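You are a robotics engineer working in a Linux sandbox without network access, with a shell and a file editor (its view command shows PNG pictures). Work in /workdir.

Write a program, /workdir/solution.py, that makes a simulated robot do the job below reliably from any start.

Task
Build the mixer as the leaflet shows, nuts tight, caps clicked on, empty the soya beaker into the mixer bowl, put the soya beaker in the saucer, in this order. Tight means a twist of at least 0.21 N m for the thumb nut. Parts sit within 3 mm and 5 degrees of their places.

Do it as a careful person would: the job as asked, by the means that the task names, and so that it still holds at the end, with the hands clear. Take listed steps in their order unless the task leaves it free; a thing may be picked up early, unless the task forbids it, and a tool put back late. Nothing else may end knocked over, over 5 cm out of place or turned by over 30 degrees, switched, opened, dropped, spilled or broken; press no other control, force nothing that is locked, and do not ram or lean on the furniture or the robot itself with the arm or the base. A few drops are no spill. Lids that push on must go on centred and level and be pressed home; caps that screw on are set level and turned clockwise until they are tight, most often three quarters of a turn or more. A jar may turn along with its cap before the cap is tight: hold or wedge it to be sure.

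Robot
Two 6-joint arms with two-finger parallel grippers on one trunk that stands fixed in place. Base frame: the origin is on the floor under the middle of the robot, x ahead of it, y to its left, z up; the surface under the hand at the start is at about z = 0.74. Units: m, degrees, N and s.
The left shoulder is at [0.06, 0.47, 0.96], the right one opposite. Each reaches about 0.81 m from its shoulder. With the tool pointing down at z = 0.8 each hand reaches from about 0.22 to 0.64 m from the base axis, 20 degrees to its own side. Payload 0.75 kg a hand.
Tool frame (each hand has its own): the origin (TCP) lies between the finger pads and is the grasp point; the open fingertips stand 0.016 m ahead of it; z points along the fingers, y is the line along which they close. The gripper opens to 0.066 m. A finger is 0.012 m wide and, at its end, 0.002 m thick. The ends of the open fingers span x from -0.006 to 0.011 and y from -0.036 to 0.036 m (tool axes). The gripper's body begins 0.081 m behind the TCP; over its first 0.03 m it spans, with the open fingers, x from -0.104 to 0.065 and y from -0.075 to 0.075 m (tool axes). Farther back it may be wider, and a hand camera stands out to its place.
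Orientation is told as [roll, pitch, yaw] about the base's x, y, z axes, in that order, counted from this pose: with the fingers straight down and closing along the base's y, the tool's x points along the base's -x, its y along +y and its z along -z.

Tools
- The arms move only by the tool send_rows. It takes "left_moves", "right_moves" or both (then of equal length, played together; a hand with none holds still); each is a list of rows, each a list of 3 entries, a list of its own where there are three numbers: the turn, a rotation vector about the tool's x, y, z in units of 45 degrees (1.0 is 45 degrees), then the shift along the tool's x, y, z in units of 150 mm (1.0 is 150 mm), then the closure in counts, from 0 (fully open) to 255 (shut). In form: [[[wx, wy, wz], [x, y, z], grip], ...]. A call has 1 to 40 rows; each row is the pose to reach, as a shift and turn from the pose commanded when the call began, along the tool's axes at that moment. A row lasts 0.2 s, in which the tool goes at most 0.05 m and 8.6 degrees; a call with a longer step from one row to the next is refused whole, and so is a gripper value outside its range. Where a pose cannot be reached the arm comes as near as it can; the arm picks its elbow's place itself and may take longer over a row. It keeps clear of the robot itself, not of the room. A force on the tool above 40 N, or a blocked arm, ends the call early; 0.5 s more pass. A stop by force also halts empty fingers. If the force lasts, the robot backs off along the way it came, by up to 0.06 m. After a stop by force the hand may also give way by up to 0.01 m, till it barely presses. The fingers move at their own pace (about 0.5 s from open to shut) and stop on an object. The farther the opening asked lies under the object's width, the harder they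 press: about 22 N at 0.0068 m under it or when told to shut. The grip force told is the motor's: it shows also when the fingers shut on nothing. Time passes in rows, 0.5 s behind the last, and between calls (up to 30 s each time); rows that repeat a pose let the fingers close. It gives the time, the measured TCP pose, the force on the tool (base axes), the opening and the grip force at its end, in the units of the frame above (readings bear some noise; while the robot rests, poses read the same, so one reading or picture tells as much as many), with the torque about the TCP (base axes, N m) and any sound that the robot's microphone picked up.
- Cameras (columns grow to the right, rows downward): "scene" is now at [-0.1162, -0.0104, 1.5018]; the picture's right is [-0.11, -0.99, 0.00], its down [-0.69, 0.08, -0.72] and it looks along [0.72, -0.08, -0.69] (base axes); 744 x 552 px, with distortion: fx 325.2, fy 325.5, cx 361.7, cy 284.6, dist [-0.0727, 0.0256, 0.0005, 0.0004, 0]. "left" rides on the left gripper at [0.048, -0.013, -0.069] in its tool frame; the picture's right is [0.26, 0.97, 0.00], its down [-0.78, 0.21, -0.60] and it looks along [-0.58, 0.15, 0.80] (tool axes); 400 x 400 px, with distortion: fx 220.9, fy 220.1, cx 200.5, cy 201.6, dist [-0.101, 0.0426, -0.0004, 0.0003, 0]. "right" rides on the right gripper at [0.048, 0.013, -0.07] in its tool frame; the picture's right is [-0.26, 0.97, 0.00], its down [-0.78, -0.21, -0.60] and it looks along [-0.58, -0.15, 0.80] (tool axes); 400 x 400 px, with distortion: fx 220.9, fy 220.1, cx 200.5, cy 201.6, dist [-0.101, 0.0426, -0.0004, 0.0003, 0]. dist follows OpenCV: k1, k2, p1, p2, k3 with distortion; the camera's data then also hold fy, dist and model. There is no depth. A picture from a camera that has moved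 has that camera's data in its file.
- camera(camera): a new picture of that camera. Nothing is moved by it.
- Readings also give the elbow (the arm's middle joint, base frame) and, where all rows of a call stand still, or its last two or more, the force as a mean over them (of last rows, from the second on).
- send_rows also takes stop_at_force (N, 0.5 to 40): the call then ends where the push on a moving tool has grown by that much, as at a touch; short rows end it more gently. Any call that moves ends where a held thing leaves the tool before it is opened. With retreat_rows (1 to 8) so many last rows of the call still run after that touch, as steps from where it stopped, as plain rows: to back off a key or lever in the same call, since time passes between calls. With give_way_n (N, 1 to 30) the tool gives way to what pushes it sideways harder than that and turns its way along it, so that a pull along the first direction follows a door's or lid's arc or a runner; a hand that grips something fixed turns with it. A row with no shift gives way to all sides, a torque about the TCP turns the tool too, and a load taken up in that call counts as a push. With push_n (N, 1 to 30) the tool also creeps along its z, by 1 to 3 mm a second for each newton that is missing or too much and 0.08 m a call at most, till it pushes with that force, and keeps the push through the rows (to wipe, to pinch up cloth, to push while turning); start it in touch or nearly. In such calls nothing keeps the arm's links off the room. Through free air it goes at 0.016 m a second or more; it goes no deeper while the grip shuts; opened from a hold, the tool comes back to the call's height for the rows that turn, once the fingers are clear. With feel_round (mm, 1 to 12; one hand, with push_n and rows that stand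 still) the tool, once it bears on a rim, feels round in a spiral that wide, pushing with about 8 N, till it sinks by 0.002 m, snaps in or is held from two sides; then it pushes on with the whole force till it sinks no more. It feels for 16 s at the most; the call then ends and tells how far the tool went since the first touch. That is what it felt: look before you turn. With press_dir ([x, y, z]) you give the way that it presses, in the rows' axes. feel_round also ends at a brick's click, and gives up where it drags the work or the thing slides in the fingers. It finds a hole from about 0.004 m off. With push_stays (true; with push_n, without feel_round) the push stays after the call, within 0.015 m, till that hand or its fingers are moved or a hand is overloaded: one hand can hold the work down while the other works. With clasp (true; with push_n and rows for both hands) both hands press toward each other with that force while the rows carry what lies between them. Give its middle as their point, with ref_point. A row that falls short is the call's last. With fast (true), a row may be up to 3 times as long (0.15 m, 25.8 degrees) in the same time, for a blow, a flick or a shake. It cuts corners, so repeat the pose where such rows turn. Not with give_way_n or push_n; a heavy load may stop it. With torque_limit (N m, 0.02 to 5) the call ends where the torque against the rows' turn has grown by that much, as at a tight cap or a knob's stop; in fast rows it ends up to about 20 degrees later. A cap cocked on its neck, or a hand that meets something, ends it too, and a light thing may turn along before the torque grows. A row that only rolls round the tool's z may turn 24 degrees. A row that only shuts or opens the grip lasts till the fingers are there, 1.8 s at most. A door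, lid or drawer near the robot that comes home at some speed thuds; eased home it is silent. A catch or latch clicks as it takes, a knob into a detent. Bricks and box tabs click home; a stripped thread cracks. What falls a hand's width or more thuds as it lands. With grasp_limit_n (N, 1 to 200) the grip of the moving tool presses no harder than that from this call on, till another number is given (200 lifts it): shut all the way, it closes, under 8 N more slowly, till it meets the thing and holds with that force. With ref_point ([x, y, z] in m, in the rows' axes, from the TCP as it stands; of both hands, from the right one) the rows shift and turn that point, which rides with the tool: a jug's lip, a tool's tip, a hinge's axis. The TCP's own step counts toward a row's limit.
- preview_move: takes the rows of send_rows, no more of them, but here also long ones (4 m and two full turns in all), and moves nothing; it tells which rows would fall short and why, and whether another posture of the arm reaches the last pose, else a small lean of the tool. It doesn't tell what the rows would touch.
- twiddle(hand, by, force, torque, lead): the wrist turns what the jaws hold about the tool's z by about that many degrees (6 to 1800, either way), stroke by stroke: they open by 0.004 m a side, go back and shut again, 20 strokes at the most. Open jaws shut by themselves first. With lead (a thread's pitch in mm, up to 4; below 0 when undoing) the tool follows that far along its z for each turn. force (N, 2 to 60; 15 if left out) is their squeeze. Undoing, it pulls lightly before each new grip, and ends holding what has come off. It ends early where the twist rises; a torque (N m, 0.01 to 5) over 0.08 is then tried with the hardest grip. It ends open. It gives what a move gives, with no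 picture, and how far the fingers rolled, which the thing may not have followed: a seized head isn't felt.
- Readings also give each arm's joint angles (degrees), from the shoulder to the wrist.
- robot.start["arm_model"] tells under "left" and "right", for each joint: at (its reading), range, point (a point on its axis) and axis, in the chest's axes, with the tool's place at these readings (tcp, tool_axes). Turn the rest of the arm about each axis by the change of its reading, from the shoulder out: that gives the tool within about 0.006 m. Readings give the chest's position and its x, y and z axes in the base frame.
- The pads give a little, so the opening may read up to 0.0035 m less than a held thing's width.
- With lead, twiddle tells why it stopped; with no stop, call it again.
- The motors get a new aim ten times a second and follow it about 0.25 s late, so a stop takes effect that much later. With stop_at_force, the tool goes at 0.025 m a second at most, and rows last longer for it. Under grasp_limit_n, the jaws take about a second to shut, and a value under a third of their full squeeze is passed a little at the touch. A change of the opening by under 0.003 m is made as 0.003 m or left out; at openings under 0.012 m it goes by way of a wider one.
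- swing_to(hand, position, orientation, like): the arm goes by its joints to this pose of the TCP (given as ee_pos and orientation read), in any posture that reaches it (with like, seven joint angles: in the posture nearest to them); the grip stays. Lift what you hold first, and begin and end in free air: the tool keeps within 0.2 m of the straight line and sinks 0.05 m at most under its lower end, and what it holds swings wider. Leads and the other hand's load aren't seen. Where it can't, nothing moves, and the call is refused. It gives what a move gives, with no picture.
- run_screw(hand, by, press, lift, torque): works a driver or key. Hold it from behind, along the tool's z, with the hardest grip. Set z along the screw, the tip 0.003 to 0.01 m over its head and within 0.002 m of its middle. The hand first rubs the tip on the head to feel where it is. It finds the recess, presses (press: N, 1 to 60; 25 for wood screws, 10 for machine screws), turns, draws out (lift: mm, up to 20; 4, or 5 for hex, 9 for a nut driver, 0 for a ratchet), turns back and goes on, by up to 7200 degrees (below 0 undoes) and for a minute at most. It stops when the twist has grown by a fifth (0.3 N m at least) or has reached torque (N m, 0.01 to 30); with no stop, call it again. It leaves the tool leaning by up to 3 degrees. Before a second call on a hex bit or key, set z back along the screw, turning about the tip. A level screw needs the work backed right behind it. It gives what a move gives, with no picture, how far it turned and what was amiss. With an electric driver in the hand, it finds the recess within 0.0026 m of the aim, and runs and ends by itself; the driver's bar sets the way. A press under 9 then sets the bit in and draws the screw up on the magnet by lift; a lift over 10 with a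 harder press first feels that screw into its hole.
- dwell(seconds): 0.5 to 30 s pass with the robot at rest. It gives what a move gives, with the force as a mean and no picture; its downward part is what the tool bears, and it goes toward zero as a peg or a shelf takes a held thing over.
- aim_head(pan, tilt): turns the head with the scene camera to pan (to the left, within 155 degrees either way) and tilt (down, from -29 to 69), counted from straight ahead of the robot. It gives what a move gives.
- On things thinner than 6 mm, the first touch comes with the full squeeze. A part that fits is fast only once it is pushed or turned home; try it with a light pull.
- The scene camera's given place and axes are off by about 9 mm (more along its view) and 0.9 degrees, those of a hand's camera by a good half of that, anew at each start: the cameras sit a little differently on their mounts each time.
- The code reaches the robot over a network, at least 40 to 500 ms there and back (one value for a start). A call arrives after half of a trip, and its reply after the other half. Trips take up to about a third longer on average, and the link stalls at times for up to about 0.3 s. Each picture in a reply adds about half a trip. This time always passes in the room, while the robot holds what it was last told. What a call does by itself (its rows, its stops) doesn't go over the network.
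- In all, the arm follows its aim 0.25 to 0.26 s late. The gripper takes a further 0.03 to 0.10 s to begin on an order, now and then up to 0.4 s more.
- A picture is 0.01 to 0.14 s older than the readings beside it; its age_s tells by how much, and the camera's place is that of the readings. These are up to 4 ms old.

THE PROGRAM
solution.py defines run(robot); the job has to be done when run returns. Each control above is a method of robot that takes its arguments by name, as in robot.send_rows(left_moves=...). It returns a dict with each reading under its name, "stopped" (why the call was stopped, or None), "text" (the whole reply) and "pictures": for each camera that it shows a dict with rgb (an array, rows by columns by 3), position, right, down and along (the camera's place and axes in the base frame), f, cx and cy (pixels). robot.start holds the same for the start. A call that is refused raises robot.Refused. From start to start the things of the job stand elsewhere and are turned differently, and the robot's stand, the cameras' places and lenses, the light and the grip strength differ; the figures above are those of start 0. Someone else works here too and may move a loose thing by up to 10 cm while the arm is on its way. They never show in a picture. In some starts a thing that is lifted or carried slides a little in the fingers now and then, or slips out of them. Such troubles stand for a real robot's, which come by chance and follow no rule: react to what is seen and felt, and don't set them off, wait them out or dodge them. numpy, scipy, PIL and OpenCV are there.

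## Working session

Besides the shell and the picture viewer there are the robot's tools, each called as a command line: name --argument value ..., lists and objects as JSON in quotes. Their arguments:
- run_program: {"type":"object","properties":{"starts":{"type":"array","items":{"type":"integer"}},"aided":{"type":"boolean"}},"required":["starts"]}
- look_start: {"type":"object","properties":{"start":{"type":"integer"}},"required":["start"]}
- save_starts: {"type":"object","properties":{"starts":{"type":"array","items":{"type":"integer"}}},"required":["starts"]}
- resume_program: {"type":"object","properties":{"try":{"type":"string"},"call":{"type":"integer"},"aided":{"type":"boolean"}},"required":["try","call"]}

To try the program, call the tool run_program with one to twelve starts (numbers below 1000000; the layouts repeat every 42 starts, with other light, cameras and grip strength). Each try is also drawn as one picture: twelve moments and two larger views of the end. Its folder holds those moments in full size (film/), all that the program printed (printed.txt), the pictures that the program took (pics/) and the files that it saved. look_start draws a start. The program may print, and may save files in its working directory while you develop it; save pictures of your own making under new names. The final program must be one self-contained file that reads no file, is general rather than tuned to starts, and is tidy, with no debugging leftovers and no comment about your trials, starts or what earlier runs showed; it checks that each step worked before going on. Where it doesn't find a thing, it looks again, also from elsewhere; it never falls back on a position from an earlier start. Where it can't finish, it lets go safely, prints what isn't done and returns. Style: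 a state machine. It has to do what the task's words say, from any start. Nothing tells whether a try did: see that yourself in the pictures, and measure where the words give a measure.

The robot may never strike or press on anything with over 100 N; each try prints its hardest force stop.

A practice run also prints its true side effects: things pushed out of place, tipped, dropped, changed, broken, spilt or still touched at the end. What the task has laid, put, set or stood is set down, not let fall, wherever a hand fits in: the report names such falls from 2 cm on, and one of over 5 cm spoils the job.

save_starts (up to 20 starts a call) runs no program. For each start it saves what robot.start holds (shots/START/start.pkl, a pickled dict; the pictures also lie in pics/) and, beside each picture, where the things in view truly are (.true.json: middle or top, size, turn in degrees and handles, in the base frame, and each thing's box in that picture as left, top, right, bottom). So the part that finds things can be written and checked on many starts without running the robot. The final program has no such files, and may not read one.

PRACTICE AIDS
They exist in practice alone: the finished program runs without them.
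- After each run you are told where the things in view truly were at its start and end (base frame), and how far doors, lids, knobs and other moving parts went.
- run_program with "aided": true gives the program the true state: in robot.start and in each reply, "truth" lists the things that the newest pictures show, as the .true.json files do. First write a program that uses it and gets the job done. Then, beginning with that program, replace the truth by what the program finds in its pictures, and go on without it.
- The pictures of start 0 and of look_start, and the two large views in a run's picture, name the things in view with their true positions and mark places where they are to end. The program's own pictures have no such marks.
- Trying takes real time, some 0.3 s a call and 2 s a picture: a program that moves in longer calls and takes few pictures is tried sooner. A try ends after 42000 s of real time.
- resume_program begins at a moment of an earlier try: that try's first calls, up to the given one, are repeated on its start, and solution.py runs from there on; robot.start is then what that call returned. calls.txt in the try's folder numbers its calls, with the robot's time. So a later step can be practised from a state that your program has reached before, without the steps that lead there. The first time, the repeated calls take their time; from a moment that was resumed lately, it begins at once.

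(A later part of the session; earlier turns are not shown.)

```bash
cd /workdir && cat src/f_arm.py src/d_parts.py
```

```text
# ---------------------------------------------------------------------------
# The arms: kinematics, and moves that allow for the joints' play
# ---------------------------------------------------------------------------

class Setback(Exception):
    """A step did not work as meant; the state machine decides how to go on."""


class NoViewpoint(Setback):
    """There is no place from which to look at something."""


class NoWay(Setback):
    """No way was found to take or move a thing."""


def orientation_matrix(roll_pitch_yaw):
    return Rotation.from_euler("xyz", roll_pitch_yaw, degrees=True).as_matrix() @ TOOL_DOWN


def raised(T, height):
    return T + np.outer([0, 0, height, 0], [0, 0, 0, 1])


def within(miss, allowed):
    return norm(miss[:2]) < allowed[0] and (np.abs(miss) < allowed).all()


class Arm:
    UPPER, CRANKED, FOREARM, HAND = 0.30585, 11.227 * DEG, 0.3, 0.1998
    LOWEST = np.radians([-120, -95, 14, -150, 18, -168])
    HIGHEST = np.radians([120, 66, 165, 150, 120, 168])
    EASY = np.radians([[-90, -60, 50, -60, 45, -110], [90, 50, 140, 60, 110, 110], [30, 20, 20, 60, 20, 50]])
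    OFFSETS = np.radians([1.0, 0.4, 0.5, 2.6, 2.0, 2.6])
    WANDER = np.radians([0.04, 0.04, 0.06, 0.08, 0.08, 0.08])
    SCATTER = np.radians([0.09, 0.13, 0.18, 0.13, 0.16, 0.13])
    LEARNABLE = np.radians([[0.8, 1.8, 3.0, 2.0, 2.0, 1.5], [0.1, 0.5, 0.3, 0.12, 0.15, 0.12]]).T
    STIFFNESS = np.array([130, 180, 180, 35, 35, 7.4])
    OPENING = 0.066

    def __init__(self, robot, estimator, side):
        self.robot, self.estimator, self.side = robot, estimator, side
        self.sign = 1 if side == "right" else -1
        self.shoulder = np.array([0.06, -0.47 * self.sign, 0.96])
        self.errors = np.zeros(15)
        self.index = estimator.enrol(self, np.diag(np.r_[self.OFFSETS, self.WANDER, 0.005, 0.005, 0.001] ** 2))
        self.q = None
        self.read(robot.start)
        self.command = self.q.copy()
        self.learnt, self.doubt = np.zeros((6, 2)), np.tile(np.diag([25.0, 0.5]), (6, 1, 1))
        self.grip, self.held, self.stopped, self.heard = 0, None, None, ""

    # Kinematics. Joint vectors are readings; poses are true ones, as far as the filter knows.

    def chain(self, q):
        """The nominal tool pose, and each joint's axis and a point on it."""
        turret = rot_z(q[0])
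        elbow = self.shoulder + (turret @ rot_y(q[1] + self.CRANKED))[:, 2] * self.UPPER
        forearm = turret @ rot_y(q[1] + q[2])
        wrist = elbow + forearm[:, 2] * self.FOREARM
        rolled = forearm @ rot_z(q[3])
        R = rolled @ rot_y(q[4]) @ rot_z(q[5])
        axes = np.array([UP, turret[:, 1], turret[:, 1], forearm[:, 2], rolled[:, 1], R[:, 2]])
        points = np.array([self.shoulder, self.shoulder, elbow, wrist, wrist, wrist])
        return pose(R, wrist + R[:, 2] * self.HAND), axes, points

    def inverse(self, T):
        """The nominal joint angles for a tool pose, or for an array of them."""
        w = T[..., :3, 3] - T[..., :3, 2] * self.HAND - self.shoulder
        a, b, d = self.UPPER, self.FOREARM, np.linalg.norm(w, axis=-1)
        lift = np.arccos(np.clip((a * a + d * d - b * b) / (2 * a * d), -1, 1))
        bend = np.arccos(np.clip((d * d - a * a - b * b) / (2 * a * b), -1, 1))
        q1, q2 = np.arctan2(w[..., 1], w[..., 0]), np.arccos(w[..., 2] / d) - lift - self.CRANKED
        q3 = bend + self.CRANKED
        c1, s1, c, s = (f(angle)[..., None] for angle in (q1, q2 + q3) for f in (np.cos, np.sin))
        outward, y = c1 * T[..., 0, :3] + s1 * T[..., 1, :3], c1 * T[..., 1, :3] - s1 * T[..., 0, :3]
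        x, z = c * outward - s * T[..., 2, :3], s * outward + c * T[..., 2, :3]
        return np.stack([q1, q2, q3, np.arctan2(y[..., 2], x[..., 2]), np.arccos(np.clip(z[..., 2], -1, 1)),
                         np.arctan2(z[..., 1], -z[..., 0])], -1)

    def shift(self, step):
        self.errors += step

    def tool_at(self, q):
        T = self.chain(q + self.errors[:6] + self.errors[6:12])[0]
        T[:3, 3] += self.errors[12:]
        return T

    @property
    def pose(self):
        return self.tool_at(self.q)

    def locate(self):
        _, axes, points = self.chain(self.q + self.errors[:6])
        twists = np.vstack([cross(points + self.errors[12:], axes).T, axes.T])
        J = self.estimator.locate()[1]
        J[:, self.index] = np.hstack([twists, twists, np.eye(6, 3)])
        return self.pose, J

    def readings_for(self, T):
        return self.inverse(T - pose(np.eye(3), self.errors[12:]) + np.eye(4)) - self.errors[:6] - self.errors[6:12]

    def solve(self, T, margin=0.0):
        """The readings at which the tool truly is at T, or None if it can't get there."""
        q = self.readings_for(T)
        return q if (q > self.LOWEST + margin).all() and (q < self.HIGHEST - margin).all() else None

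    def strain(self, T):
        """How awkward tool poses are for the arm; infinite where they are out of reach."""
        q = self.readings_for(T)
        beyond = np.maximum(0, np.maximum(self.EASY[0] - q, q - self.EASY[1])) / self.EASY[2]
        reached = ((q > self.LOWEST + 4 * DEG) & (q < self.HIGHEST - 4 * DEG)).all(-1)
        return np.where(reached, (beyond ** 2).sum(-1), np.inf)

    # Readings

    def note(self, T):
        """Takes in a read tool pose; the part of the arm's error that wanders fades with travel."""
        q = self.inverse(T)
        if self.q is not None:
            keep = np.exp(-norm(q - self.q) / (40 * DEG) - 0.01)
            wander = slice(self.index.start + 6, self.index.start + 12)
            self.errors[6:12] *= keep
            self.estimator.replace(wander, keep * np.eye(len(self.estimator.P))[wander])
            self.estimator.P[wander, wander] += (1 - keep ** 2) * np.diag(self.WANDER ** 2)
        self.q = q

    def read(self, reply):
        side = self.side
        self.read_pose = pose(orientation_matrix(reply[side + "_orientation"]), reply[side + "_ee_pos"])
        self.gap, self.force = reply[side + "_finger_gap"], np.array(reply[side + "_ft_force"])
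        self.twist = self.read_pose[:3, 2] @ reply[side + "_ft_torque"]
        self.note(self.read_pose)
        return reply

    # Moves

    def play(self, q):
        """The middle and half the width of the band, counted from the command, in which the readings rest."""
        T, axes, points = self.chain(q)
        moment = 9 * (points[3] + T[:3, 2] * 0.085 - points)
        moment[1:3] += 7.75 * (points[2] - points[1:3]) + 4 * (points[3] - points[1:3])
        load = (cross(moment, -UP) * axes).sum(1)
        sag = [0, 0.25, 0.4, 0, 0, 0] + load * [0, 0.14, 0, 0.45, 0.3, 0]
        half = [0.14, 0.5, 0.42, 0.15, 0.18, 0.15] + load * [0, 0.08, 0, 0, 0, 0]
        return sag * DEG + self.learnt[:, 0], half * DEG + self.learnt[:, 1]

    def learn_play(self, miss, sense, travel):
        """A small Kalman filter for each joint. The band's middle changes with the posture."""
        keep = np.exp(-travel / 0.25 - 0.002)
        self.doubt[:, 0, 0] += (1 - keep ** 2) * (25 - self.doubt[:, 0, 0])
        self.doubt[:, [0, 1], [1, 0]] *= keep
        dragged = (sense == 0) & (np.abs(miss) > 0.15 * DEG)
        sense = np.where(dragged, np.sign(miss), sense)
        h = np.column_stack([np.abs(sense), -sense])
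        Ph = np.einsum("jab,jb->ja", self.doubt, h)
        gain = Ph / (1 + (h * Ph).sum(1, keepdims=True))
        self.doubt -= gain[:, :, None] * Ph[:, None]
        self.learnt = np.clip(self.learnt + gain * miss[:, None], -self.LEARNABLE, self.LEARNABLE)

    def commands_along(self, path):
        """Commands that make the readings follow path, where that ends, and which way each joint went last."""
        commands, last, sense = [], self.q, np.zeros(6)
        for q in path:
            moving = np.abs(q - last) > 0.02 * DEG
            sense = np.where(moving, np.sign(q - last), sense)
            sag, half = self.play(q)
            if not commands:
                commands.append(last - sag + sense * half)
            last = np.where(moving, q, last)
            commands.append(last - sag + sense * half)
        return commands, last, sense

    def rows_for(self, commands):
        """Splits the commands into steps that a row may take."""
        steps, last = [], self.command
        for q in commands:
            count, load = 0, 1.0
            while load >= 1:
                count = int(max(count, 1) * load - 1e-9) + 1
                part = [last + (q - last) * k / count for k in range(count + 1)]
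                tools = [self.chain(p)[0] for p in part]
                gaps = [pose_gap(a, b) for a, b in zip(tools, tools[1:])]
                turn = 8.3 * DEG if (q != last)[:5].any() else 23 * DEG
                load = max(max(norm(gap[:3]) / 0.048, norm(gap[3:]) / turn) for gap in gaps)
            steps += part[1:]
            last = q
        return steps

    def send(self, commands, **options):
        """Plays joint commands; returns the last reply."""
        steps = self.rows_for(commands)
        while True:
            batch, steps = steps[:40], steps[40:]
            back = inv(self.chain(self.command)[0])
            rows = [[list(rot_log(D[:3, :3]) / (45 * DEG)), list(D[:3, 3] / 0.15), self.grip]
                    for D in (back @ self.chain(q)[0] for q in batch)]
            reply = self.read(self.robot.send_rows(**{self.side + "_moves": rows}, **options))
            self.command = batch[-1]
            self.heard += reply["text"].lower()
            self.stopped = reply["stopped"] or next((key for key in reply if "out of reach" in key), None)
            if self.stopped:
                self.command = self.q.copy()
            if self.stopped or not steps:
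                return reply

    def follow(self, path, rest=3, contact=False, **options):
        """Moves along a path of readings and ends with the motors at ease. Free moves teach it the play."""
        travel = 0.4 * norm((path[-1] - self.q)[:5])
        if travel > 0.1:
            self.learnt[:, 0] *= 0.3
        commands, end, sense = self.commands_along(path)
        reply = self.send(commands + commands[-1:] * rest + [end - self.play(end)[0]], **options)
        self.learn_play(*((0 * end, 0 * sense) if self.stopped or contact else (self.q - end, sense)), travel)
        return reply

    def ramp(self, command, rows, rest):
        return self.send([self.command + (command - self.command) * min(1, (k + 1) / rows) for k in range(rows + rest)])

    def relax(self, rows=1):
        """Takes the load off the motors where the arm stands."""
        return self.ramp(self.q - self.play(self.q)[0], rows, rows > 1)

    def bear(self, q, force, point):
        """Commands the posture q, and so far beyond it that a point of the tool pushes with the force."""
        torques = force @ self.levers(point)[:3]
        sag, half = self.play(q)
        return self.ramp(q - sag + np.clip(torques, -1, 1) * half + torques / self.STIFFNESS, 2, 2)

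    def straight(self, goal, step=0.02, start=None):
        """Readings along the straight way to goal, or None."""
        start = self.pose if start is None else start
        gap = pose_gap(goal, start)
        count = int(max(norm(gap[:3]), norm(gap[3:]) * 0.2) / step) + 1
        path = [self.solve(nudged(start, gap * (k + 1) / count), -2 * DEG) for k in range(count)]
        if any(q is None for q in path):
            return None
        return path if np.abs(np.diff([self.readings_for(start)] + path, axis=0)).max() < 30 * DEG else None

    def move(self, goal, step=0.02, **options):
        path = self.straight(goal, step)
        if path is None:
            raise Setback("a straight move is out of reach")
        return self.follow(path, **options)

    def levers(self, point):
        """How a point of the tool shifts, and how the tool turns, with each joint."""
        T, axes, points = self.chain(self.q + self.errors[:6])
        return np.vstack([cross(axes, apply(T, point) - points).T, axes.T])

    def miss(self, goal, point):
        return np.r_[apply(goal, point) - apply(self.pose, point), pose_gap(goal, self.pose)[3:]]

    def trim(self, miss, levers, allowed):
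        """The change of readings that best makes up for a miss. Each joint that moves adds scatter."""
        miss, J = miss / allowed, levers / allowed[:, None]
        best = miss @ miss, np.zeros(6)
        for choice in range(1, 64):
            free, dq = [j for j in range(6) if choice >> j & 1], np.zeros(6)
            dq[free] = np.linalg.lstsq(J[:, free], miss, rcond=1e-3)[0]
            cost = norm(J @ dq - miss) ** 2 + 0.5 * norm((J * self.SCATTER)[:, free]) ** 2
            if cost < best[0]:
                best = cost, dq
        return best[1]

    def settle(self, goal, point=(0, 0, 0), across=MM, along=2 * MM, lean=DEG, tries=5, hover=0.0):
        """Brings a point of the tool to its place in goal, or to where a dip by hover will take it there."""
        allowed = np.array([across, across, along, lean, lean, lean])
        for _ in range(tries):
            miss, levers = self.miss(goal, point), self.levers(point)
            if hover:
                shear = np.eye(6)
                shear[:2, 2] = -levers[:2, 1] / levers[2, 1]
                miss, levers = shear @ miss + np.eye(6)[2] * hover, shear @ levers
            dq = self.trim(miss, levers, allowed)
            if within(miss, allowed) or not dq.any():
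                break
            self.follow([self.q + dq])
            if self.stopped:
                break

    def dip(self, point, depth):
        """Lowers a point of the tool by the shoulder alone, which bears lightly on whatever stops it."""
        step = -np.eye(6)[1] * depth / self.levers(point)[2, 1]
        self.follow([self.q + step / 2, self.q + step], 4, depth > 0)

    def set_grip(self, gap, rows=1, **options):
        self.grip = int(np.clip(round(255 * (1 - gap / self.OPENING)), 0, 255))
        return self.send([self.command] * rows, **options)

    def swing(self, T):
        """A long move through free air that also puts the command at a known place."""
        angles = Rotation.from_matrix(T[:3, :3] @ TOOL_DOWN).as_euler("xyz", degrees=True)
        self.read(self.robot.swing_to(hand=self.side, position=list(T[:3, 3]), orientation=list(angles)))
        self.command = self.inverse(T)


# ---------------------------------------------------------------------------
# The shapes of the hand and of the things of the job (millimetres)
# ---------------------------------------------------------------------------

POST_X, POST_TOP, PLATE_TOP, CRANK_PIN_X, HUB_WALL = 125, 137, 12, 70, 11.6
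QUARTERS = [rot_z(k * np.pi / 2) for k in range(4)]


def add_fingers(shape, gap_mm):
    """Both fingers in the tool frame; only the edges near the tips are exact."""
    tip = [(9.0, 0, 16), (-0.9, 0, 16), (9.0, 1.7, 16), (-0.9, 1.7, 16)]
    waist = [(16.8, 4.9, -30), (-17.2, 4.5, -30), (18.1, 22.1, -30), (-13, 22.1, -30)]
    knuckle = [(x, y, z) for x, z in ((17.5, -34), (23, -39), (25, -47), (23, -56), (16, -66), (-8, -40))
               for y in (0.1 * (16 - z), 42)]
    root = [(x, y, z) for x, z in ((16, -28), (-16.5, -28), (-28, -56), (-28, -85), (16, -85))
            for y in (0.1 * (16 - z), 21)]
    for side in (1, -1):
        for points, material in ((tip + waist, "black"), (knuckle, None), (root, None)):
            shape.hull([(x, side * (y + gap_mm / 2), z) for x, y, z in points], material)
    return shape


def finger_shape(gap):
    return add_fingers(Shape(0.5), gap / MM).finish()


@functools.cache
def hand_shape(gap_mm):
    """The fingers, and with some margin the camera, the gripper's body and the wrist."""
    shape = add_fingers(Shape(8.0), gap_mm)
    shape.box((30, 72), (-40, 40), (-110, -60), None)
    shape.box((-108, 70), (-80, 80), (-135, -76), None)
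    shape.box((-55, 55), (-55, 55), (-240, -130), None)
    return shape.finish()


def stand_shape():
    shape = Shape(1.5).box((-145, 145), (-75, 75), (2.2, 12.5), "green", bevel=2.0)
    ring = [(62.7, 11.5), (62.7, 17.5), (58, 17.5), (53.5, 12.5), (0, 12.5)]
    shape.turned(ring, "green", creases=(1, 2, 3), solid=False)
    for x in (-POST_X, POST_X):
        shape.disc(3.9, PLATE_TOP, POST_TOP, "steel", chamfer=(1, 2), x=x)
    return shape.finish()


def bowl_shape():
    wall = [(0, 0), (55.5, 0), (69, 18), (77.7, 36), (83.2, 54), (88, 72.5), (0, 72.5)]
    shape = Shape(1.5).turned(wall, "steel", creases=(5,), hollow=True).hole(86.4, 72.5, "steel")
    shape.turned([(66, 16), (58.5, 6), (0, 6)], "steel", creases=(1,), solid=False)
    return shape.turned([(3.6, 6), (3.6, 16), (2.6, 20), (0, 20)], "steel", solid=False).finish()


def paddle_shape():
    shape = Shape(0.8).disc(11, 0, 30.5, "white", chamfer=(1, 1))
    blade = np.array([(x, y, z) for y in (-1.45, 1.45) for x, z in ((5, 1), (49, 1), (57, 23.7), (5, 23.7))])
    for R in QUARTERS:
        shape.hull(blade @ R.T, "white")
    shape.disc(6, 30, 106, "steel", chamfer=(1, 1))
    shape.box((-4.1, 4.1), (-4.1, 4.1), (105.5, 122), "steel", creases=True)
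    return shape.disc(3.3, 121.5, 133, "steel", chamfer=(1, 2)).finish()


def sleeve_shape():
    return Shape(1.0).disc(9.8, 0, 95, "black").hole(4.4, 95, "black").hole(4.4, 0, "black", -1).finish()


def bridge_shape():
    shape = Shape(1.0).box((-POST_X, POST_X), (-14, 14), (0, 10), "green")
    shape.disc(20.9, 0, 10, "green").hole(10.6, 10, "green")
    for x in (-POST_X, POST_X):
        shape.disc(14, 0, 10, "green", x=x).hole(4.5, 10, "green", x=x)
    return shape.finish()


def bush_shape():
    shape = Shape(0.7).disc(9.9, 0, 10.5, "white", bevel=1.0).disc(15, 10, 20, "white", bevel=0.7, creases=(2,))
    return shape.hole(6.4, 20, "white").hole(6.4, 0, "white", -1).finish()


def nut_shape():
    shape = Shape(0.7).disc(13.7, 0, 14, "brass", bevel=1.5)
    return shape.hole(4.1, 14, "brass").hole(4.1, 0, "brass", -1).finish()


def crank_shape():
    shape = Shape(0.8).box((-12, 12), (-12, 12), (0, 12), "steel", creases=True, bevel=0.3)
    shape.box((11, 79), (-7.8, 7.8), (0, 11.7), "steel", creases=True, bevel=1.0)
    shape.disc(3.7, 11.5, 34, "steel", chamfer=(1, 2.5), x=CRANK_PIN_X)
    return shape.square_hole(4.5, 12, "steel").finish()


def cap_shape(radius, height, material):
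    return Shape(0.6).disc(radius, 0, height, material, chamfer=(2, 2)).hole(3.4, 0, material, -1).finish()


def beaker_shape():
    return Shape(1.0).turned([(0, 0), (23.7, 0), (27.9, 85), (0, 85)], "orange", creases=(2,), hollow=True).finish()


def saucer_shape():
    a = np.linspace(0, np.pi / 2, 5)
    corner = np.vstack([np.column_stack([23.4 + r * np.cos(a), 23.4 + r * np.sin(a), z + 0 * a])
                        for r, z in ((21.3, 0), (24, 11.5))])
    return Shape(1.0).hull(np.vstack([corner @ R.T for R in QUARTERS]), "blue").finish()


def board_shape():
    return Shape(1.5).box((-105, 105), (-55, 55), (0.5, 8), "wood").finish()


def leaflet_shape():
    wedge = [(x, y, z) for x, z in ((-90, 0), (100, 0), (45, 266)) for y in (-200, 200)]
    return Shape(3.0).hull(wedge, "white").finish()


# ---------------------------------------------------------------------------
# What is known of each kind of thing
# ---------------------------------------------------------------------------

# A place to pinch: the point and the closing line on the thing, the width there, how far ahead of the
# TCP the point is to lie, the leans of the tool about the closing line, and whether it will do only for
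# shifting the thing about the table.
Pinch = namedtuple("Pinch", "point closing width depth leans rough", defaults=[False])
ALL_ROUND = range(0, 360, 15)
ANY_LEAN = (0, -15, 15, -30, 30, -38, 38, -45, 45, -53, 53)
ACROSS = (90, 270)


def pinches(point, width, depth, headings=ALL_ROUND, leans=ANY_LEAN, rough=False):
    return [Pinch(np.array(point) * MM, rot_z(h * DEG)[:, 0], width * MM, depth * MM, leans, rough) for h in headings]


def end_pinches(length, depth):
    """By the two ends, for a short thing that lies on its side."""
    return [Pinch(UP * length / 2 * MM, UP * side, length * MM, depth * MM, ANY_LEAN, True) for side in (1, -1)]


def rim_pinches():
    """One finger inside the bowl's slanting wall and one outside."""
    return [Pinch(R @ [83 * MM, 0, 57 * MM], R @ unit([18.5, 0, -5]) * side, 2 * MM, 6 * MM, (0, -20, 20, -35, 35))
            for R in (rot_z(h * DEG) for h in ALL_ROUND) for side in (1, -1)]


class Kind:
    """period: the turn about its z after which it looks the same (0 if it is round)."""

    def __init__(self, shape, material, period, pinches=(), topples=False, vessel=False):
        self.shape, self.material, self.period = shape, material, period * DEG
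        self.pinches, self.topples, self.vessel = pinches, topples, vessel

    def alike(self, T):
        """The poses in which it looks the same as at T."""
        return [T @ pose(rot_z(a)) for a in np.arange(0, 2 * np.pi - 0.01, self.period or 15 * DEG)]


KINDS = {
    "stand": Kind(stand_shape(), "green", 180),
    "board": Kind(board_shape(), "wood", 180),
    "saucer": Kind(saucer_shape(), "blue", 90),
    "beaker": Kind(beaker_shape(), "orange", 0, pinches((0, 0, 70), 54.5, 4, leans=ANY_LEAN + (-62, 62)), vessel=True),
    "bridge": Kind(bridge_shape(), "green", 180,
                   pinches((0, 0, 5), 42, 13, ACROSS + (75, 105, 255, 285, 62, 118, 242, 298), (0, -12, 12, -24, 24)) +
                   [pinch for y in (-15, 15) for pinch in pinches((0, y, 5), HUB_WALL, 13, ACROSS, ANY_LEAN[:5], True)]),
    "leaflet": Kind(leaflet_shape(), "white", 360),
    "bowl": Kind(bowl_shape(), "steel", 0, rim_pinches(), vessel=True),
    "sleeve": Kind(sleeve_shape(), "black", 0, pinches((0, 0, 78), 19.6, 2) + pinches((0, 0, 62), 19.6, 2) +
                   pinches((0, 0, 62), 19.6, 11, ACROSS), True),
    "nut": Kind(nut_shape(), "brass", 0, pinches((0, 0, 7), 27.5, 12, leans=ANY_LEAN[:3]) +
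                pinches((0, 0, 9), 27.5, 12, leans=ANY_LEAN[3:]) + end_pinches(14, 10), True),
    "crank cap": Kind(cap_shape(10.6, 38, "red"), "red", 0, pinches((0, 0, 24), 21.2, 10) + end_pinches(38, 11), True),
    "shaft cap": Kind(cap_shape(9, 16, "black"), "black", 0, pinches((0, 0, 9), 18, 11) + end_pinches(16, 11), True),
    "paddle": Kind(paddle_shape(), "white", 90, pinches((0, 0, 96), 12, 2)),
    "crank": Kind(crank_shape(), "steel", 360,
                  pinches((0, 0, 7), 24, 12, ACROSS) + pinches((24, 0, 7), 15.6, 12, ACROSS) +
                  pinches((CRANK_PIN_X, 0, 23), 7.4, 9, rough=True)),
    "bush": Kind(bush_shape(), "white", 0, pinches((0, 0, 15.5), 30, 12) + end_pinches(20, 10), True),
}
FOREARM = Shape(8.0).box((-38, 38), (-45, 45), (-300, 30), "black").finish()
PEG = Shape().disc(4.5, 0, 20, "wood").finish()
BARE_POST = Shape().disc(4, 0, POST_TOP, "steel").finish()
MIXER = (Shape().box((-145, 145), (-75, 75), (0, 13), "green").disc(88, 13, 87, "steel")
         .box((-139, 139), (-15, 15), (13, 137), "green").box((-82, 82), (-15, 15), (137, 180), "steel").finish())
```

```bash
cd /workdir && cat src/g_sight.py src/h_world.py; cat dev/aid.py lg.py
```

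```text
# ---------------------------------------------------------------------------
# Cameras, and what their pictures tell the filter
# ---------------------------------------------------------------------------

def in_work_area(points):
    x, y = points[..., 0], points[..., 1]
    return (x > 0.2) & (x < 0.86) & (y > -0.74) & (y < 0.5)


class View(Picture):
    """A picture from a hand's camera, with the arm's readings at that moment."""

    def __init__(self, camera, data):
        super().__init__(data)
        self.camera = camera
        camera.parent.note(self.given_pose @ inv(camera.given_mount))
        self.q, self.gap = camera.parent.q, camera.parent.gap
        self.grid = np.mgrid[0:self.height:2, 0:self.width:2][::-1].reshape(2, -1).T
        self.far = self.rays(self.grid + 0.5) * 2
        self.silhouettes = {}
        self.cover_fingers()

    @property
    def pose(self):
        return self.camera.parent.tool_at(self.q) @ self.camera.local

    def locate(self):
        arm = self.camera.parent
        now, arm.q = arm.q, self.q
        located = self.camera.locate()
        arm.q = now
        return located

    def on_plane(self, pixels, height):
        """Where the pixels' rays meet a level plane; far outside the room if they don't."""
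        T = self.pose
        rays = self.rays(pixels) @ T[:3, :3].T
        return T[:3, 3] + rays * ((height - T[2, 3]) / np.minimum(rays[:, 2:], -1e-6))

    def pixels_of(self, points):
        """Where points of the base frame fall in the picture, and which of them do."""
        points = apply(inv(self.pose), points)
        pixels = self.project(points)
        return pixels, (points[..., 2] > 0.03) & self.shows(pixels)

    def silhouette(self, shape, T, margin=0.0):
        """The pixels that a shape at T, in the camera's frame, covers."""
        back = inv(T)
        mask = shape.hides(back[:3, 3], apply(back, self.far), margin).reshape(self.height // 2, -1)
        return mask.repeat(2, 0).repeat(2, 1)

    def cover_fingers(self):
        mask = self.silhouette(finger_shape(self.gap), inv(self.camera.local)).astype(np.uint8)
        self.covered, self.cache = cv2.dilate(mask, cv2.getStructuringElement(cv2.MORPH_ELLIPSE, (7, 7))), {}


class Camera(Frame):
    def __init__(self, arm):
        self.given_mount = inv(arm.read_pose) @ Picture(self.fetch(arm)).given_pose
        axes = np.kron(np.eye(2), self.given_mount[:3, :3])
        super().__init__(arm.estimator, arm, self.given_mount, axes @ variances([3.5, 3.5, 7.0], 0.4) @ axes.T)
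        self.table_colours = []

    @staticmethod
    def fetch(arm):
        return arm.robot.camera(camera=arm.side)["pictures"][arm.side]

    def shoot(self):
        view = View(self, self.fetch(self.parent))
        view.balance(self.table_colour(view))
        return view

    def table_colour(self, view):
        """The commonest colour in the work area, checked against earlier pictures."""
        pixels = view.grid[::3]
        pixels = pixels[in_work_area(view.on_plane(pixels, TABLE_Z)) & view.shows(pixels)]
        logs = np.log(view.rgb[pixels[:, 1], pixels[:, 0]] + 2)
        logs = logs[logs.mean(1) > np.log(35)]
        guess = np.median(self.table_colours or logs, axis=0)
        for _ in range(3):
            alike = logs[(np.abs(np.diff(logs - guess, axis=1)).max(1) < 0.09)]
            if len(alike) < 300:
                break
            guess = np.median(alike, axis=0)
        else:
            self.table_colours.append(guess)
        return np.exp((guess + np.median(self.table_colours or [guess], axis=0)) / 2)

    def calibrate(self):
        """Fixes the camera's mount by where the fingers show."""
        view = self.shoot()
        view.covered[:] = 0
        T, A = relative(self.parent, self)
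        fit = Fit(view, finger_shape(view.gap), T, self.estimator.spread(A) + variances(0.3, 0.05))
        if fit.support > 0.7:
            self.estimator.correct(A, fit.information, fit.pull + fit.information @ pose_gap(fit.pose, T))
        return fit.support > 0.7


class Thing(Frame):
    """A thing of the job. It lies about (its parent is the base), is held, or sits in the mixer."""

    def __init__(self, world, name):
        super().__init__(world.estimator, world.estimator, np.eye(4), np.zeros((6, 6)))
        self.world, self.name = world, name
        self.known, self.examined, self.missed = False, False, 0

    @property
    def kind(self):
        return KINDS[self.name]

    @property
    def shape(self):
        return self.kind.shape

    @property
    def loose(self):
        return self.parent is self.estimator

    @property
    def held(self):
        return isinstance(self.parent, Arm)

    @property
    def middle(self):
        return apply(self.pose, self.shape.centre)

    def slack(self):
        """How it may have shifted unnoticed, in its parent's axes."""
        if self.loose:
            return variances([1.5, 1.5, 0.1], [0.05, 0.05, 1.0])
        if not self.held:
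            return variances([0.5, 0.5, 1.0], [0.3, 0.3, 1.0])
        A = np.eye(6)
        A[:3, 3:] = skew([0, 0, 8 * MM] - self.local[:3, 3])
        slide = np.r_[self.parent.pose[2, :3] * [1, 0, 1], 0, 0, 0] * 1.5 * MM
        return A @ variances([0.5, 0.2, 0.5], [0.6, 1.3, 0.6]) @ A.T + np.outer(slide, slide)


def blockers_for(thing, viewpoint):
    """The other things that may stand in the way of seeing thing, in the camera's frame."""
    back = inv(viewpoint)
    target = apply(back, thing.middle)
    blockers = []
    for other in thing.world.things:
        if other is not thing and other.known:
            T = back @ other.pose
            centre = apply(T, other.shape.centre)
            along = np.clip(centre @ target / (target @ target), 0, 1)
            if norm(centre - along * target) < other.shape.radius + thing.shape.radius:
                blockers.append((other.shape, T, 0.8 * MM))
    return blockers


def observe(picture, thing, wanted=True):
    """Fits a thing in a picture and tells the filter. Returns True, False, or None if it is out of view."""
    estimator = thing.estimator
    T, A = relative(thing, picture)
    slack = A[:, thing.index] @ thing.slack() @ A[:, thing.index].T
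    blockers = blockers_for(thing, picture.pose)
    fit = Fit(picture, thing.shape, T, estimator.spread(A) + slack, blockers)
    if fit.length < 25:
        return None
    for seed in range(1, 5):
        if wanted and fit.support < 0.7:
            wide = Fit(picture, thing.shape, T, estimator.spread(A) + 4 * seed * slack, blockers, seed)
            fit = wide if wide.support > fit.support + 0.08 and wide.length > 0.7 * fit.length else fit
    if fit.support < 0.45 or fit.surprise > 5:
        thing.missed += 1
        return False
    H = fit.information
    pull = fit.pull + H @ pose_gap(fit.pose, T)
    for share in (0.3 if thing.held else 0.002, 1, 4, 12):
        thing.loosen(thing.slack() * share)
        if pull @ np.linalg.pinv(H + H @ estimator.spread(A) @ H, rcond=1e-10) @ pull < 25:
            break
    estimator.correct(A, H, pull)
    thing.missed = 0
    return True
# ---------------------------------------------------------------------------
# The table and what stands on it
# ---------------------------------------------------------------------------

CELL = 4 * MM
CELLS = np.mgrid[0.14:0.92:CELL, -0.78:0.54:CELL].transpose(1, 2, 0)


def read_map(image, points):
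    """The values of a map over CELLS at a table of points."""
    return sample(image.astype(np.float32), ((points[..., :2] - CELLS[0, 0]) / CELL)[..., ::-1])


class Obstacles:
    FAR = 0.03

    def __init__(self, bodies, wall):
        self.wall, self.clouds = wall, []
        for body in bodies:
            self.add(*body)

    def add(self, shape, T):
        self.clouds.append((apply(T, shape.centre), shape.radius, apply(T, shape.cloud)))

    def clearance(self, shape, T):
        """How near a shape at T comes to the table, the wall at its right or any of the things."""
        centre, back, low = apply(T, shape.centre), inv(T), apply(T, shape.corners).min(0)
        least = min(self.FAR, low[2] - TABLE_Z, low[1] - self.wall)
        for middle, radius, cloud in self.clouds:
            if norm(middle - centre) < radius + shape.radius + least:
                least = shape.distance(apply(back, cloud), least)
        return least


class World:
    SUPPORTS = {"board": 8 * MM, "stand": PLATE_TOP * MM}

    def __init__(self):
        self.estimator = Estimator()
        self.things = [Thing(self, name) for name in KINDS for _ in range(1 + (name in ("sleeve", "nut")))]
        self.table = np.array([[0.17, -0.74], [0.9, 0.47]])
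        self.wall = -0.64
        self.pegs, self.reserved = [], []

    def all(self, name):
        return [thing for thing in self.things if thing.name == name]

    def __getitem__(self, name):
        return self.all(name)[0]

    def standing(self, *but):
        return [thing for thing in self.things if thing.known and not thing.held and thing not in but]

    def obstacles(self, *but, foresee=False):
        """With foresee, also the room that is kept for the mixer."""
        bodies = [(thing.shape, thing.pose) for thing in self.standing(*but)]
        return Obstacles(bodies + self.pegs + self.reserved * foresee, self.wall)

    def room_map(self, *but):
        """For each cell of the table, how far it is to the nearest thing or edge."""
        free = self.on_table(CELLS).astype(np.uint8)
        for _, _, cloud in self.obstacles(*but, foresee=True).clouds:
            outline = cv2.convexHull(np.round((cloud[:, 1::-1] - CELLS[0, 0, ::-1]) / CELL).astype(np.int32))
            cv2.fillConvexPoly(free, outline, 0)
        return cv2.distanceTransform(free, cv2.DIST_L2, 5) * CELL

    def on_table(self, points, margin=0.0):
        return ((points[..., :2] > self.table[0] + margin) & (points[..., :2] < self.table[1] - margin)).all(-1)

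    def floor_at(self, xy):
        """The height on which a thing would rest there."""
        for name, height in self.SUPPORTS.items():
            base = self[name]
            inside = np.abs(apply(inv(base.pose), np.r_[xy[:2], TABLE_Z])[:2]) < base.shape.corners.max(0)[:2]
            if base.known and inside.all():
                return TABLE_Z + height
        return TABLE_Z


def resting_pose(shape, R, xy, floor):
    """The pose in which a shape, turned by R, rests on the floor with its middle over xy."""
    return pose(R, np.r_[xy - (R @ shape.centre)[:2], floor - min(0, (shape.corners @ R[2]).min())])
import pickle,os,io,time,sys,traceback
np.set_printoptions(precision=1,suppress=True,linewidth=200)
NAMES={'mixer stand':'stand','mixer bowl':'bowl','mixer paddle':'paddle','mixer bridge':'bridge','long sleeve':'sleeve','shaft bush':'bush','mixer crank':'crank','thumb nut':'nut','shaft cap':'shaft cap','crank cap':'crank cap','soya beaker':'beaker','saucer':'saucer','peg board':'board'}
RESUME=None; UNTIL=None
class Spy:
    def __init__(self,robot): self.r=robot; self.start=robot.start; self.Refused=robot.Refused; self.n=0; self.t=0; self.last=None; self.truth=None
    def __getattr__(self,name):
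        f=getattr(self.r,name)
        def g(**k):
            self.n+=1; r=f(**k); self.t=r.get('t',self.t)
            if name!='camera': self.last=r
            else: self.truth=r.get('truth')
            ex={a:b for a,b in r.items() if not a.startswith(('left','right','chest','head','stop')) and a not in('t','text','truth','pictures') and b}
            if ex: log('   ++',str(ex)[:200])
            if r.get('stopped') and 'torque_limit' not in k: log('   !!',r['stopped'][11:90])
            return r
        return g
SPY=None; LOGF=None
def log(*a): print('%5d'%SPY.n,*a,file=LOGF,flush=True)
def save(name,obj):
    class P(pickle.Pickler):
        def persistent_id(s,o):
            if o is SPY: return 'robot'
            if isinstance(o,Picture): return 'pic'
            if isinstance(o,type) and globals().get(o.__name__) is o and o.__module__==Spy.__module__: return 'c:'+o.__name__
            if isinstance(o,Shape): return 's:'+next(n for n,x in shapes().items() if x is o)
    with open(f'ck/{name}.pkl','wb') as f: P(f).dump((SPY.n,obj))
def shapes(): return {**{n:k.shape for n,k in KINDS.items()},'PEG':PEG,'MIXER':MIXER}
def load(path):
    class U(pickle.Unpickler):
        def persistent_load(s,i): return SPY if i=='robot' else None if i=='pic' else shapes()[i[2:]] if i[0]=='s' else globals()[i[2:]]
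    SPY.n,obj=U(open(path,'rb')).load(); return obj
def show(view,things,name):
    z=2; im=np.clip(view.level*np.array([200,180,150])*0.9,0,255).astype(np.uint8)[:,:,::-1]; im=cv2.resize(np.ascontiguousarray(im),None,fx=z,fy=z,interpolation=cv2.INTER_CUBIC)
    for t,ok in things.items():
        c=Contour(view,t.shape,inv(view.pose)@t.pose,blockers_for(t,view.pose))
        for u,v in np.round((c.pixels[::2]+.5)*z-.5).astype(int): im[v:v+2,u:u+2]=(255,0,255) if ok else (0,0,255)
    cv2.putText(im,name,(5,25),0,.9,(0,255,255),2); cv2.imwrite('look/'+name+'.jpg',im)
def wrapped(owner,name):
    def deco(f):
        old=getattr(owner,name) if owner else globals()[name]
        new=lambda *a,**k:f(old,*a,**k)
        setattr(owner,name,new) if owner else globals().__setitem__(name,new)
    return deco
LOOKLOG=[]; FITS={}
@wrapped(Fit,'__init__')
def _(old,self,picture,shape,*a,**k):
    old(self,picture,shape,*a,**k); FITS[id(shape)]=max(FITS.get(id(shape),0),self.support)
@wrapped(Hand,'look')
def _(old,self,*w,**k):
    FITS.clear(); r=old(self,*w,**k); show(self.view,self.seen,'%04d'%SPY.n); v=self.view
    LOOKLOG.append(dict(n=SPY.n,side=self.side,q=v.q,gap=v.gap,cam=v.pose,key=int(v.rgb.astype(np.int64).sum()),tc=v.rgb[9,9]/np.maximum(v.level[9,9],1e-9),wanted=[t.name for t in w],seen=[(t.name,ok) for t,ok in self.seen.items()],truth=SPY.truth,est=[(t.name,t.pose,t.held) for t in self.world.things if t.known]))
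    bad=['%s:%s %.2f'%(t.name,ok,FITS.get(id(t.shape),0)) for t,ok in self.seen.items() if ok is False or (not ok and t in w)]
    if bad: log('   look',*bad)
    return r
@wrapped(None,'pick_up')
def _(old,thing,plan):
    log('  pick',thing.name,plan.hand.side,'cost %.1f lean %d w %.0f'%(plan.cost,plan.grasp.lean,plan.grasp.pinch.width*1e3),thing.middle*1e3,'->',plan.target[:3,3]*1e3); old(thing,plan); log('   gap %.1f'%(plan.hand.gap*1e3),'in hand',(thing.local-inv(plan.grasp.held))[:3,3]*1e3,'turn',pose_gap(thing.local,inv(plan.grasp.held))[3:]/DEG)
@wrapped(None,'pull')
def _(old,hand,stand,drag,grasp):
    p0=place_of(stand.pose); old(hand,stand,drag,grasp); log('  pull',hand.side,drag.end,drag.way*1e3,p0*[1e3,1e3,57.3],'want',drag.places[-1]*[1e3,1e3,57.3],'guess',place_of(stand.pose)*[1e3,1e3,57.3])
@wrapped(None,'find')
def _(old,thing,*a):
    r=old(thing,*a)
    if not r or thing.merit<.7 or JOB.surveys>1 or len(a)>1: log('  find',thing.name,r,'%.2f'%thing.merit,thing.middle*1e3)
    return r
@wrapped(None,'make_out')
def _(old,thing,views):
    r=old(thing,views); show(views[-1],{thing:r},'%04dm'%SPY.n); log('  make_out',thing.name,r,'%.2f'%thing.merit,'axis',thing.pose[:3,2]*10); return r
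def at(F): return (F.thing.pose-F.seat.parent.pose@F.local)[:3,3]*1e3
Fitting.pecked=lambda F,entry:log('   peck off',F.offset[:2]*1e3,'at',at(F))
@wrapped(Fitting,'rattle')
def _(old,F,*a,**k): h=F.height; old(F,*a,**k); log('   rattle %.1f'%(h*1e3),at(F))
@wrapped(Fitting,'let_go')
def _(old,F):
    a=at(F); r=old(F); log('   let go at',a,'seen',r,(F.thing.local-F.seat.local)[:3,3]*1e3); return r
@wrapped(Arm,'bear')
def _(old,h,q,force,point):
    r=old(h,q,force,point); log('    bear',force,'at',apply(h.pose,point)*1e3,'read',h.force,'gap %.1f'%(h.gap*1e3)); return r
@wrapped(Arm,'send')
def _(old,h,c,**o):
    q=h.q[5]; r=old(h,c,**o)
    if 'torque_limit' in o: log('    stroke %.0f twist %.2f gap %.1f'%((h.q[5]-q)/DEG,h.twist,h.gap*1e3),h.stopped and h.stopped[:30] or '')
    return r
def run(robot):
    global SPY,LOGF,JOB
    SPY=Spy(robot); LOGF=open('dev.log','w'); os.makedirs('ck',exist_ok=True); os.makedirs('look',exist_ok=True)
    if RESUME: JOB=job=load(RESUME); state=job.choose
    else: JOB=job=Job(SPY); state=job.wake
    try:
        while state:
            if state.__name__=='choose': save('%04d'%SPY.n,job)
            else: log('== %s'%state.__name__,'(%s)'%(job.left_to_do() or [''])[0],'t %.0f'%SPY.t)
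            if UNTIL and UNTIL(job,state): break
            try: state=state()
            except (Setback,robot.Refused) as e:
                log('SETBACK',e,'/'.join(f.name for f in traceback.extract_tb(e.__traceback__)[1:] if f.name not in('<lambda>','_')))
                job.setbacks[job.left_to_do()[:1]]+=1; state=job.recover if job.setbacks[job.left_to_do()[:1]]<min(MOST_SETBACKS,6) else job.give_up
    except Exception: log(traceback.format_exc()); print('CRASH')
    pickle.dump(LOOKLOG,open('looks.pkl','wb'))
    log('stand',place_of(job.stand.pose)*[1e3,1e3,57.3],'t %.0f'%SPY.t,'setbacks',sum(job.setbacks.values()))
"""lg.py run [from [to]] : compact log"""
import sys,re
L=open(f'runs/{sys.argv[1]}/dev.log').read().splitlines(); a=int(sys.argv[2]) if len(sys.argv)>2 else 0; b=int(sys.argv[3]) if len(sys.argv)>3 else 1e9
full=len(sys.argv)>4; out=[]; run=[]
def flush():
    global run
    if run:
        k=run[0][1]
        if k=='stroke': out.append(f'{run[0][0]}  strokes '+' '.join('/'.join(x[2].split()[2:5:2]) for x in run))
        elif k=='peck': out.append(f'{run[0][0]}  {len(run)} pecks, last '+run[-1][2].split('peck')[1])
        else: out.append(f'{run[0][0]}  {len(run)} {k}, last '+run[-1][2].split(k)[1])
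    run=[]
for l in L:
    m=re.match(r'\s*(\d+)\s+(\S+)',l)
    if not m: out.append(l); continue
    n,k=int(m[1]),m[2]
    if not a<=n<=b or "{'stops so far'" in l and l.count(':')==1: continue
    l=re.sub(r'\s+',' ',l).strip().replace('[ ','[').replace(' ]',']')
    if k in('stroke','peck','bear','rattle') and not full:
        if run and run[0][1]!=k: flush()
        run.append((n,k,l)); continue
    flush(); out.append(l[:150])
flush(); print('\n'.join(out))
```

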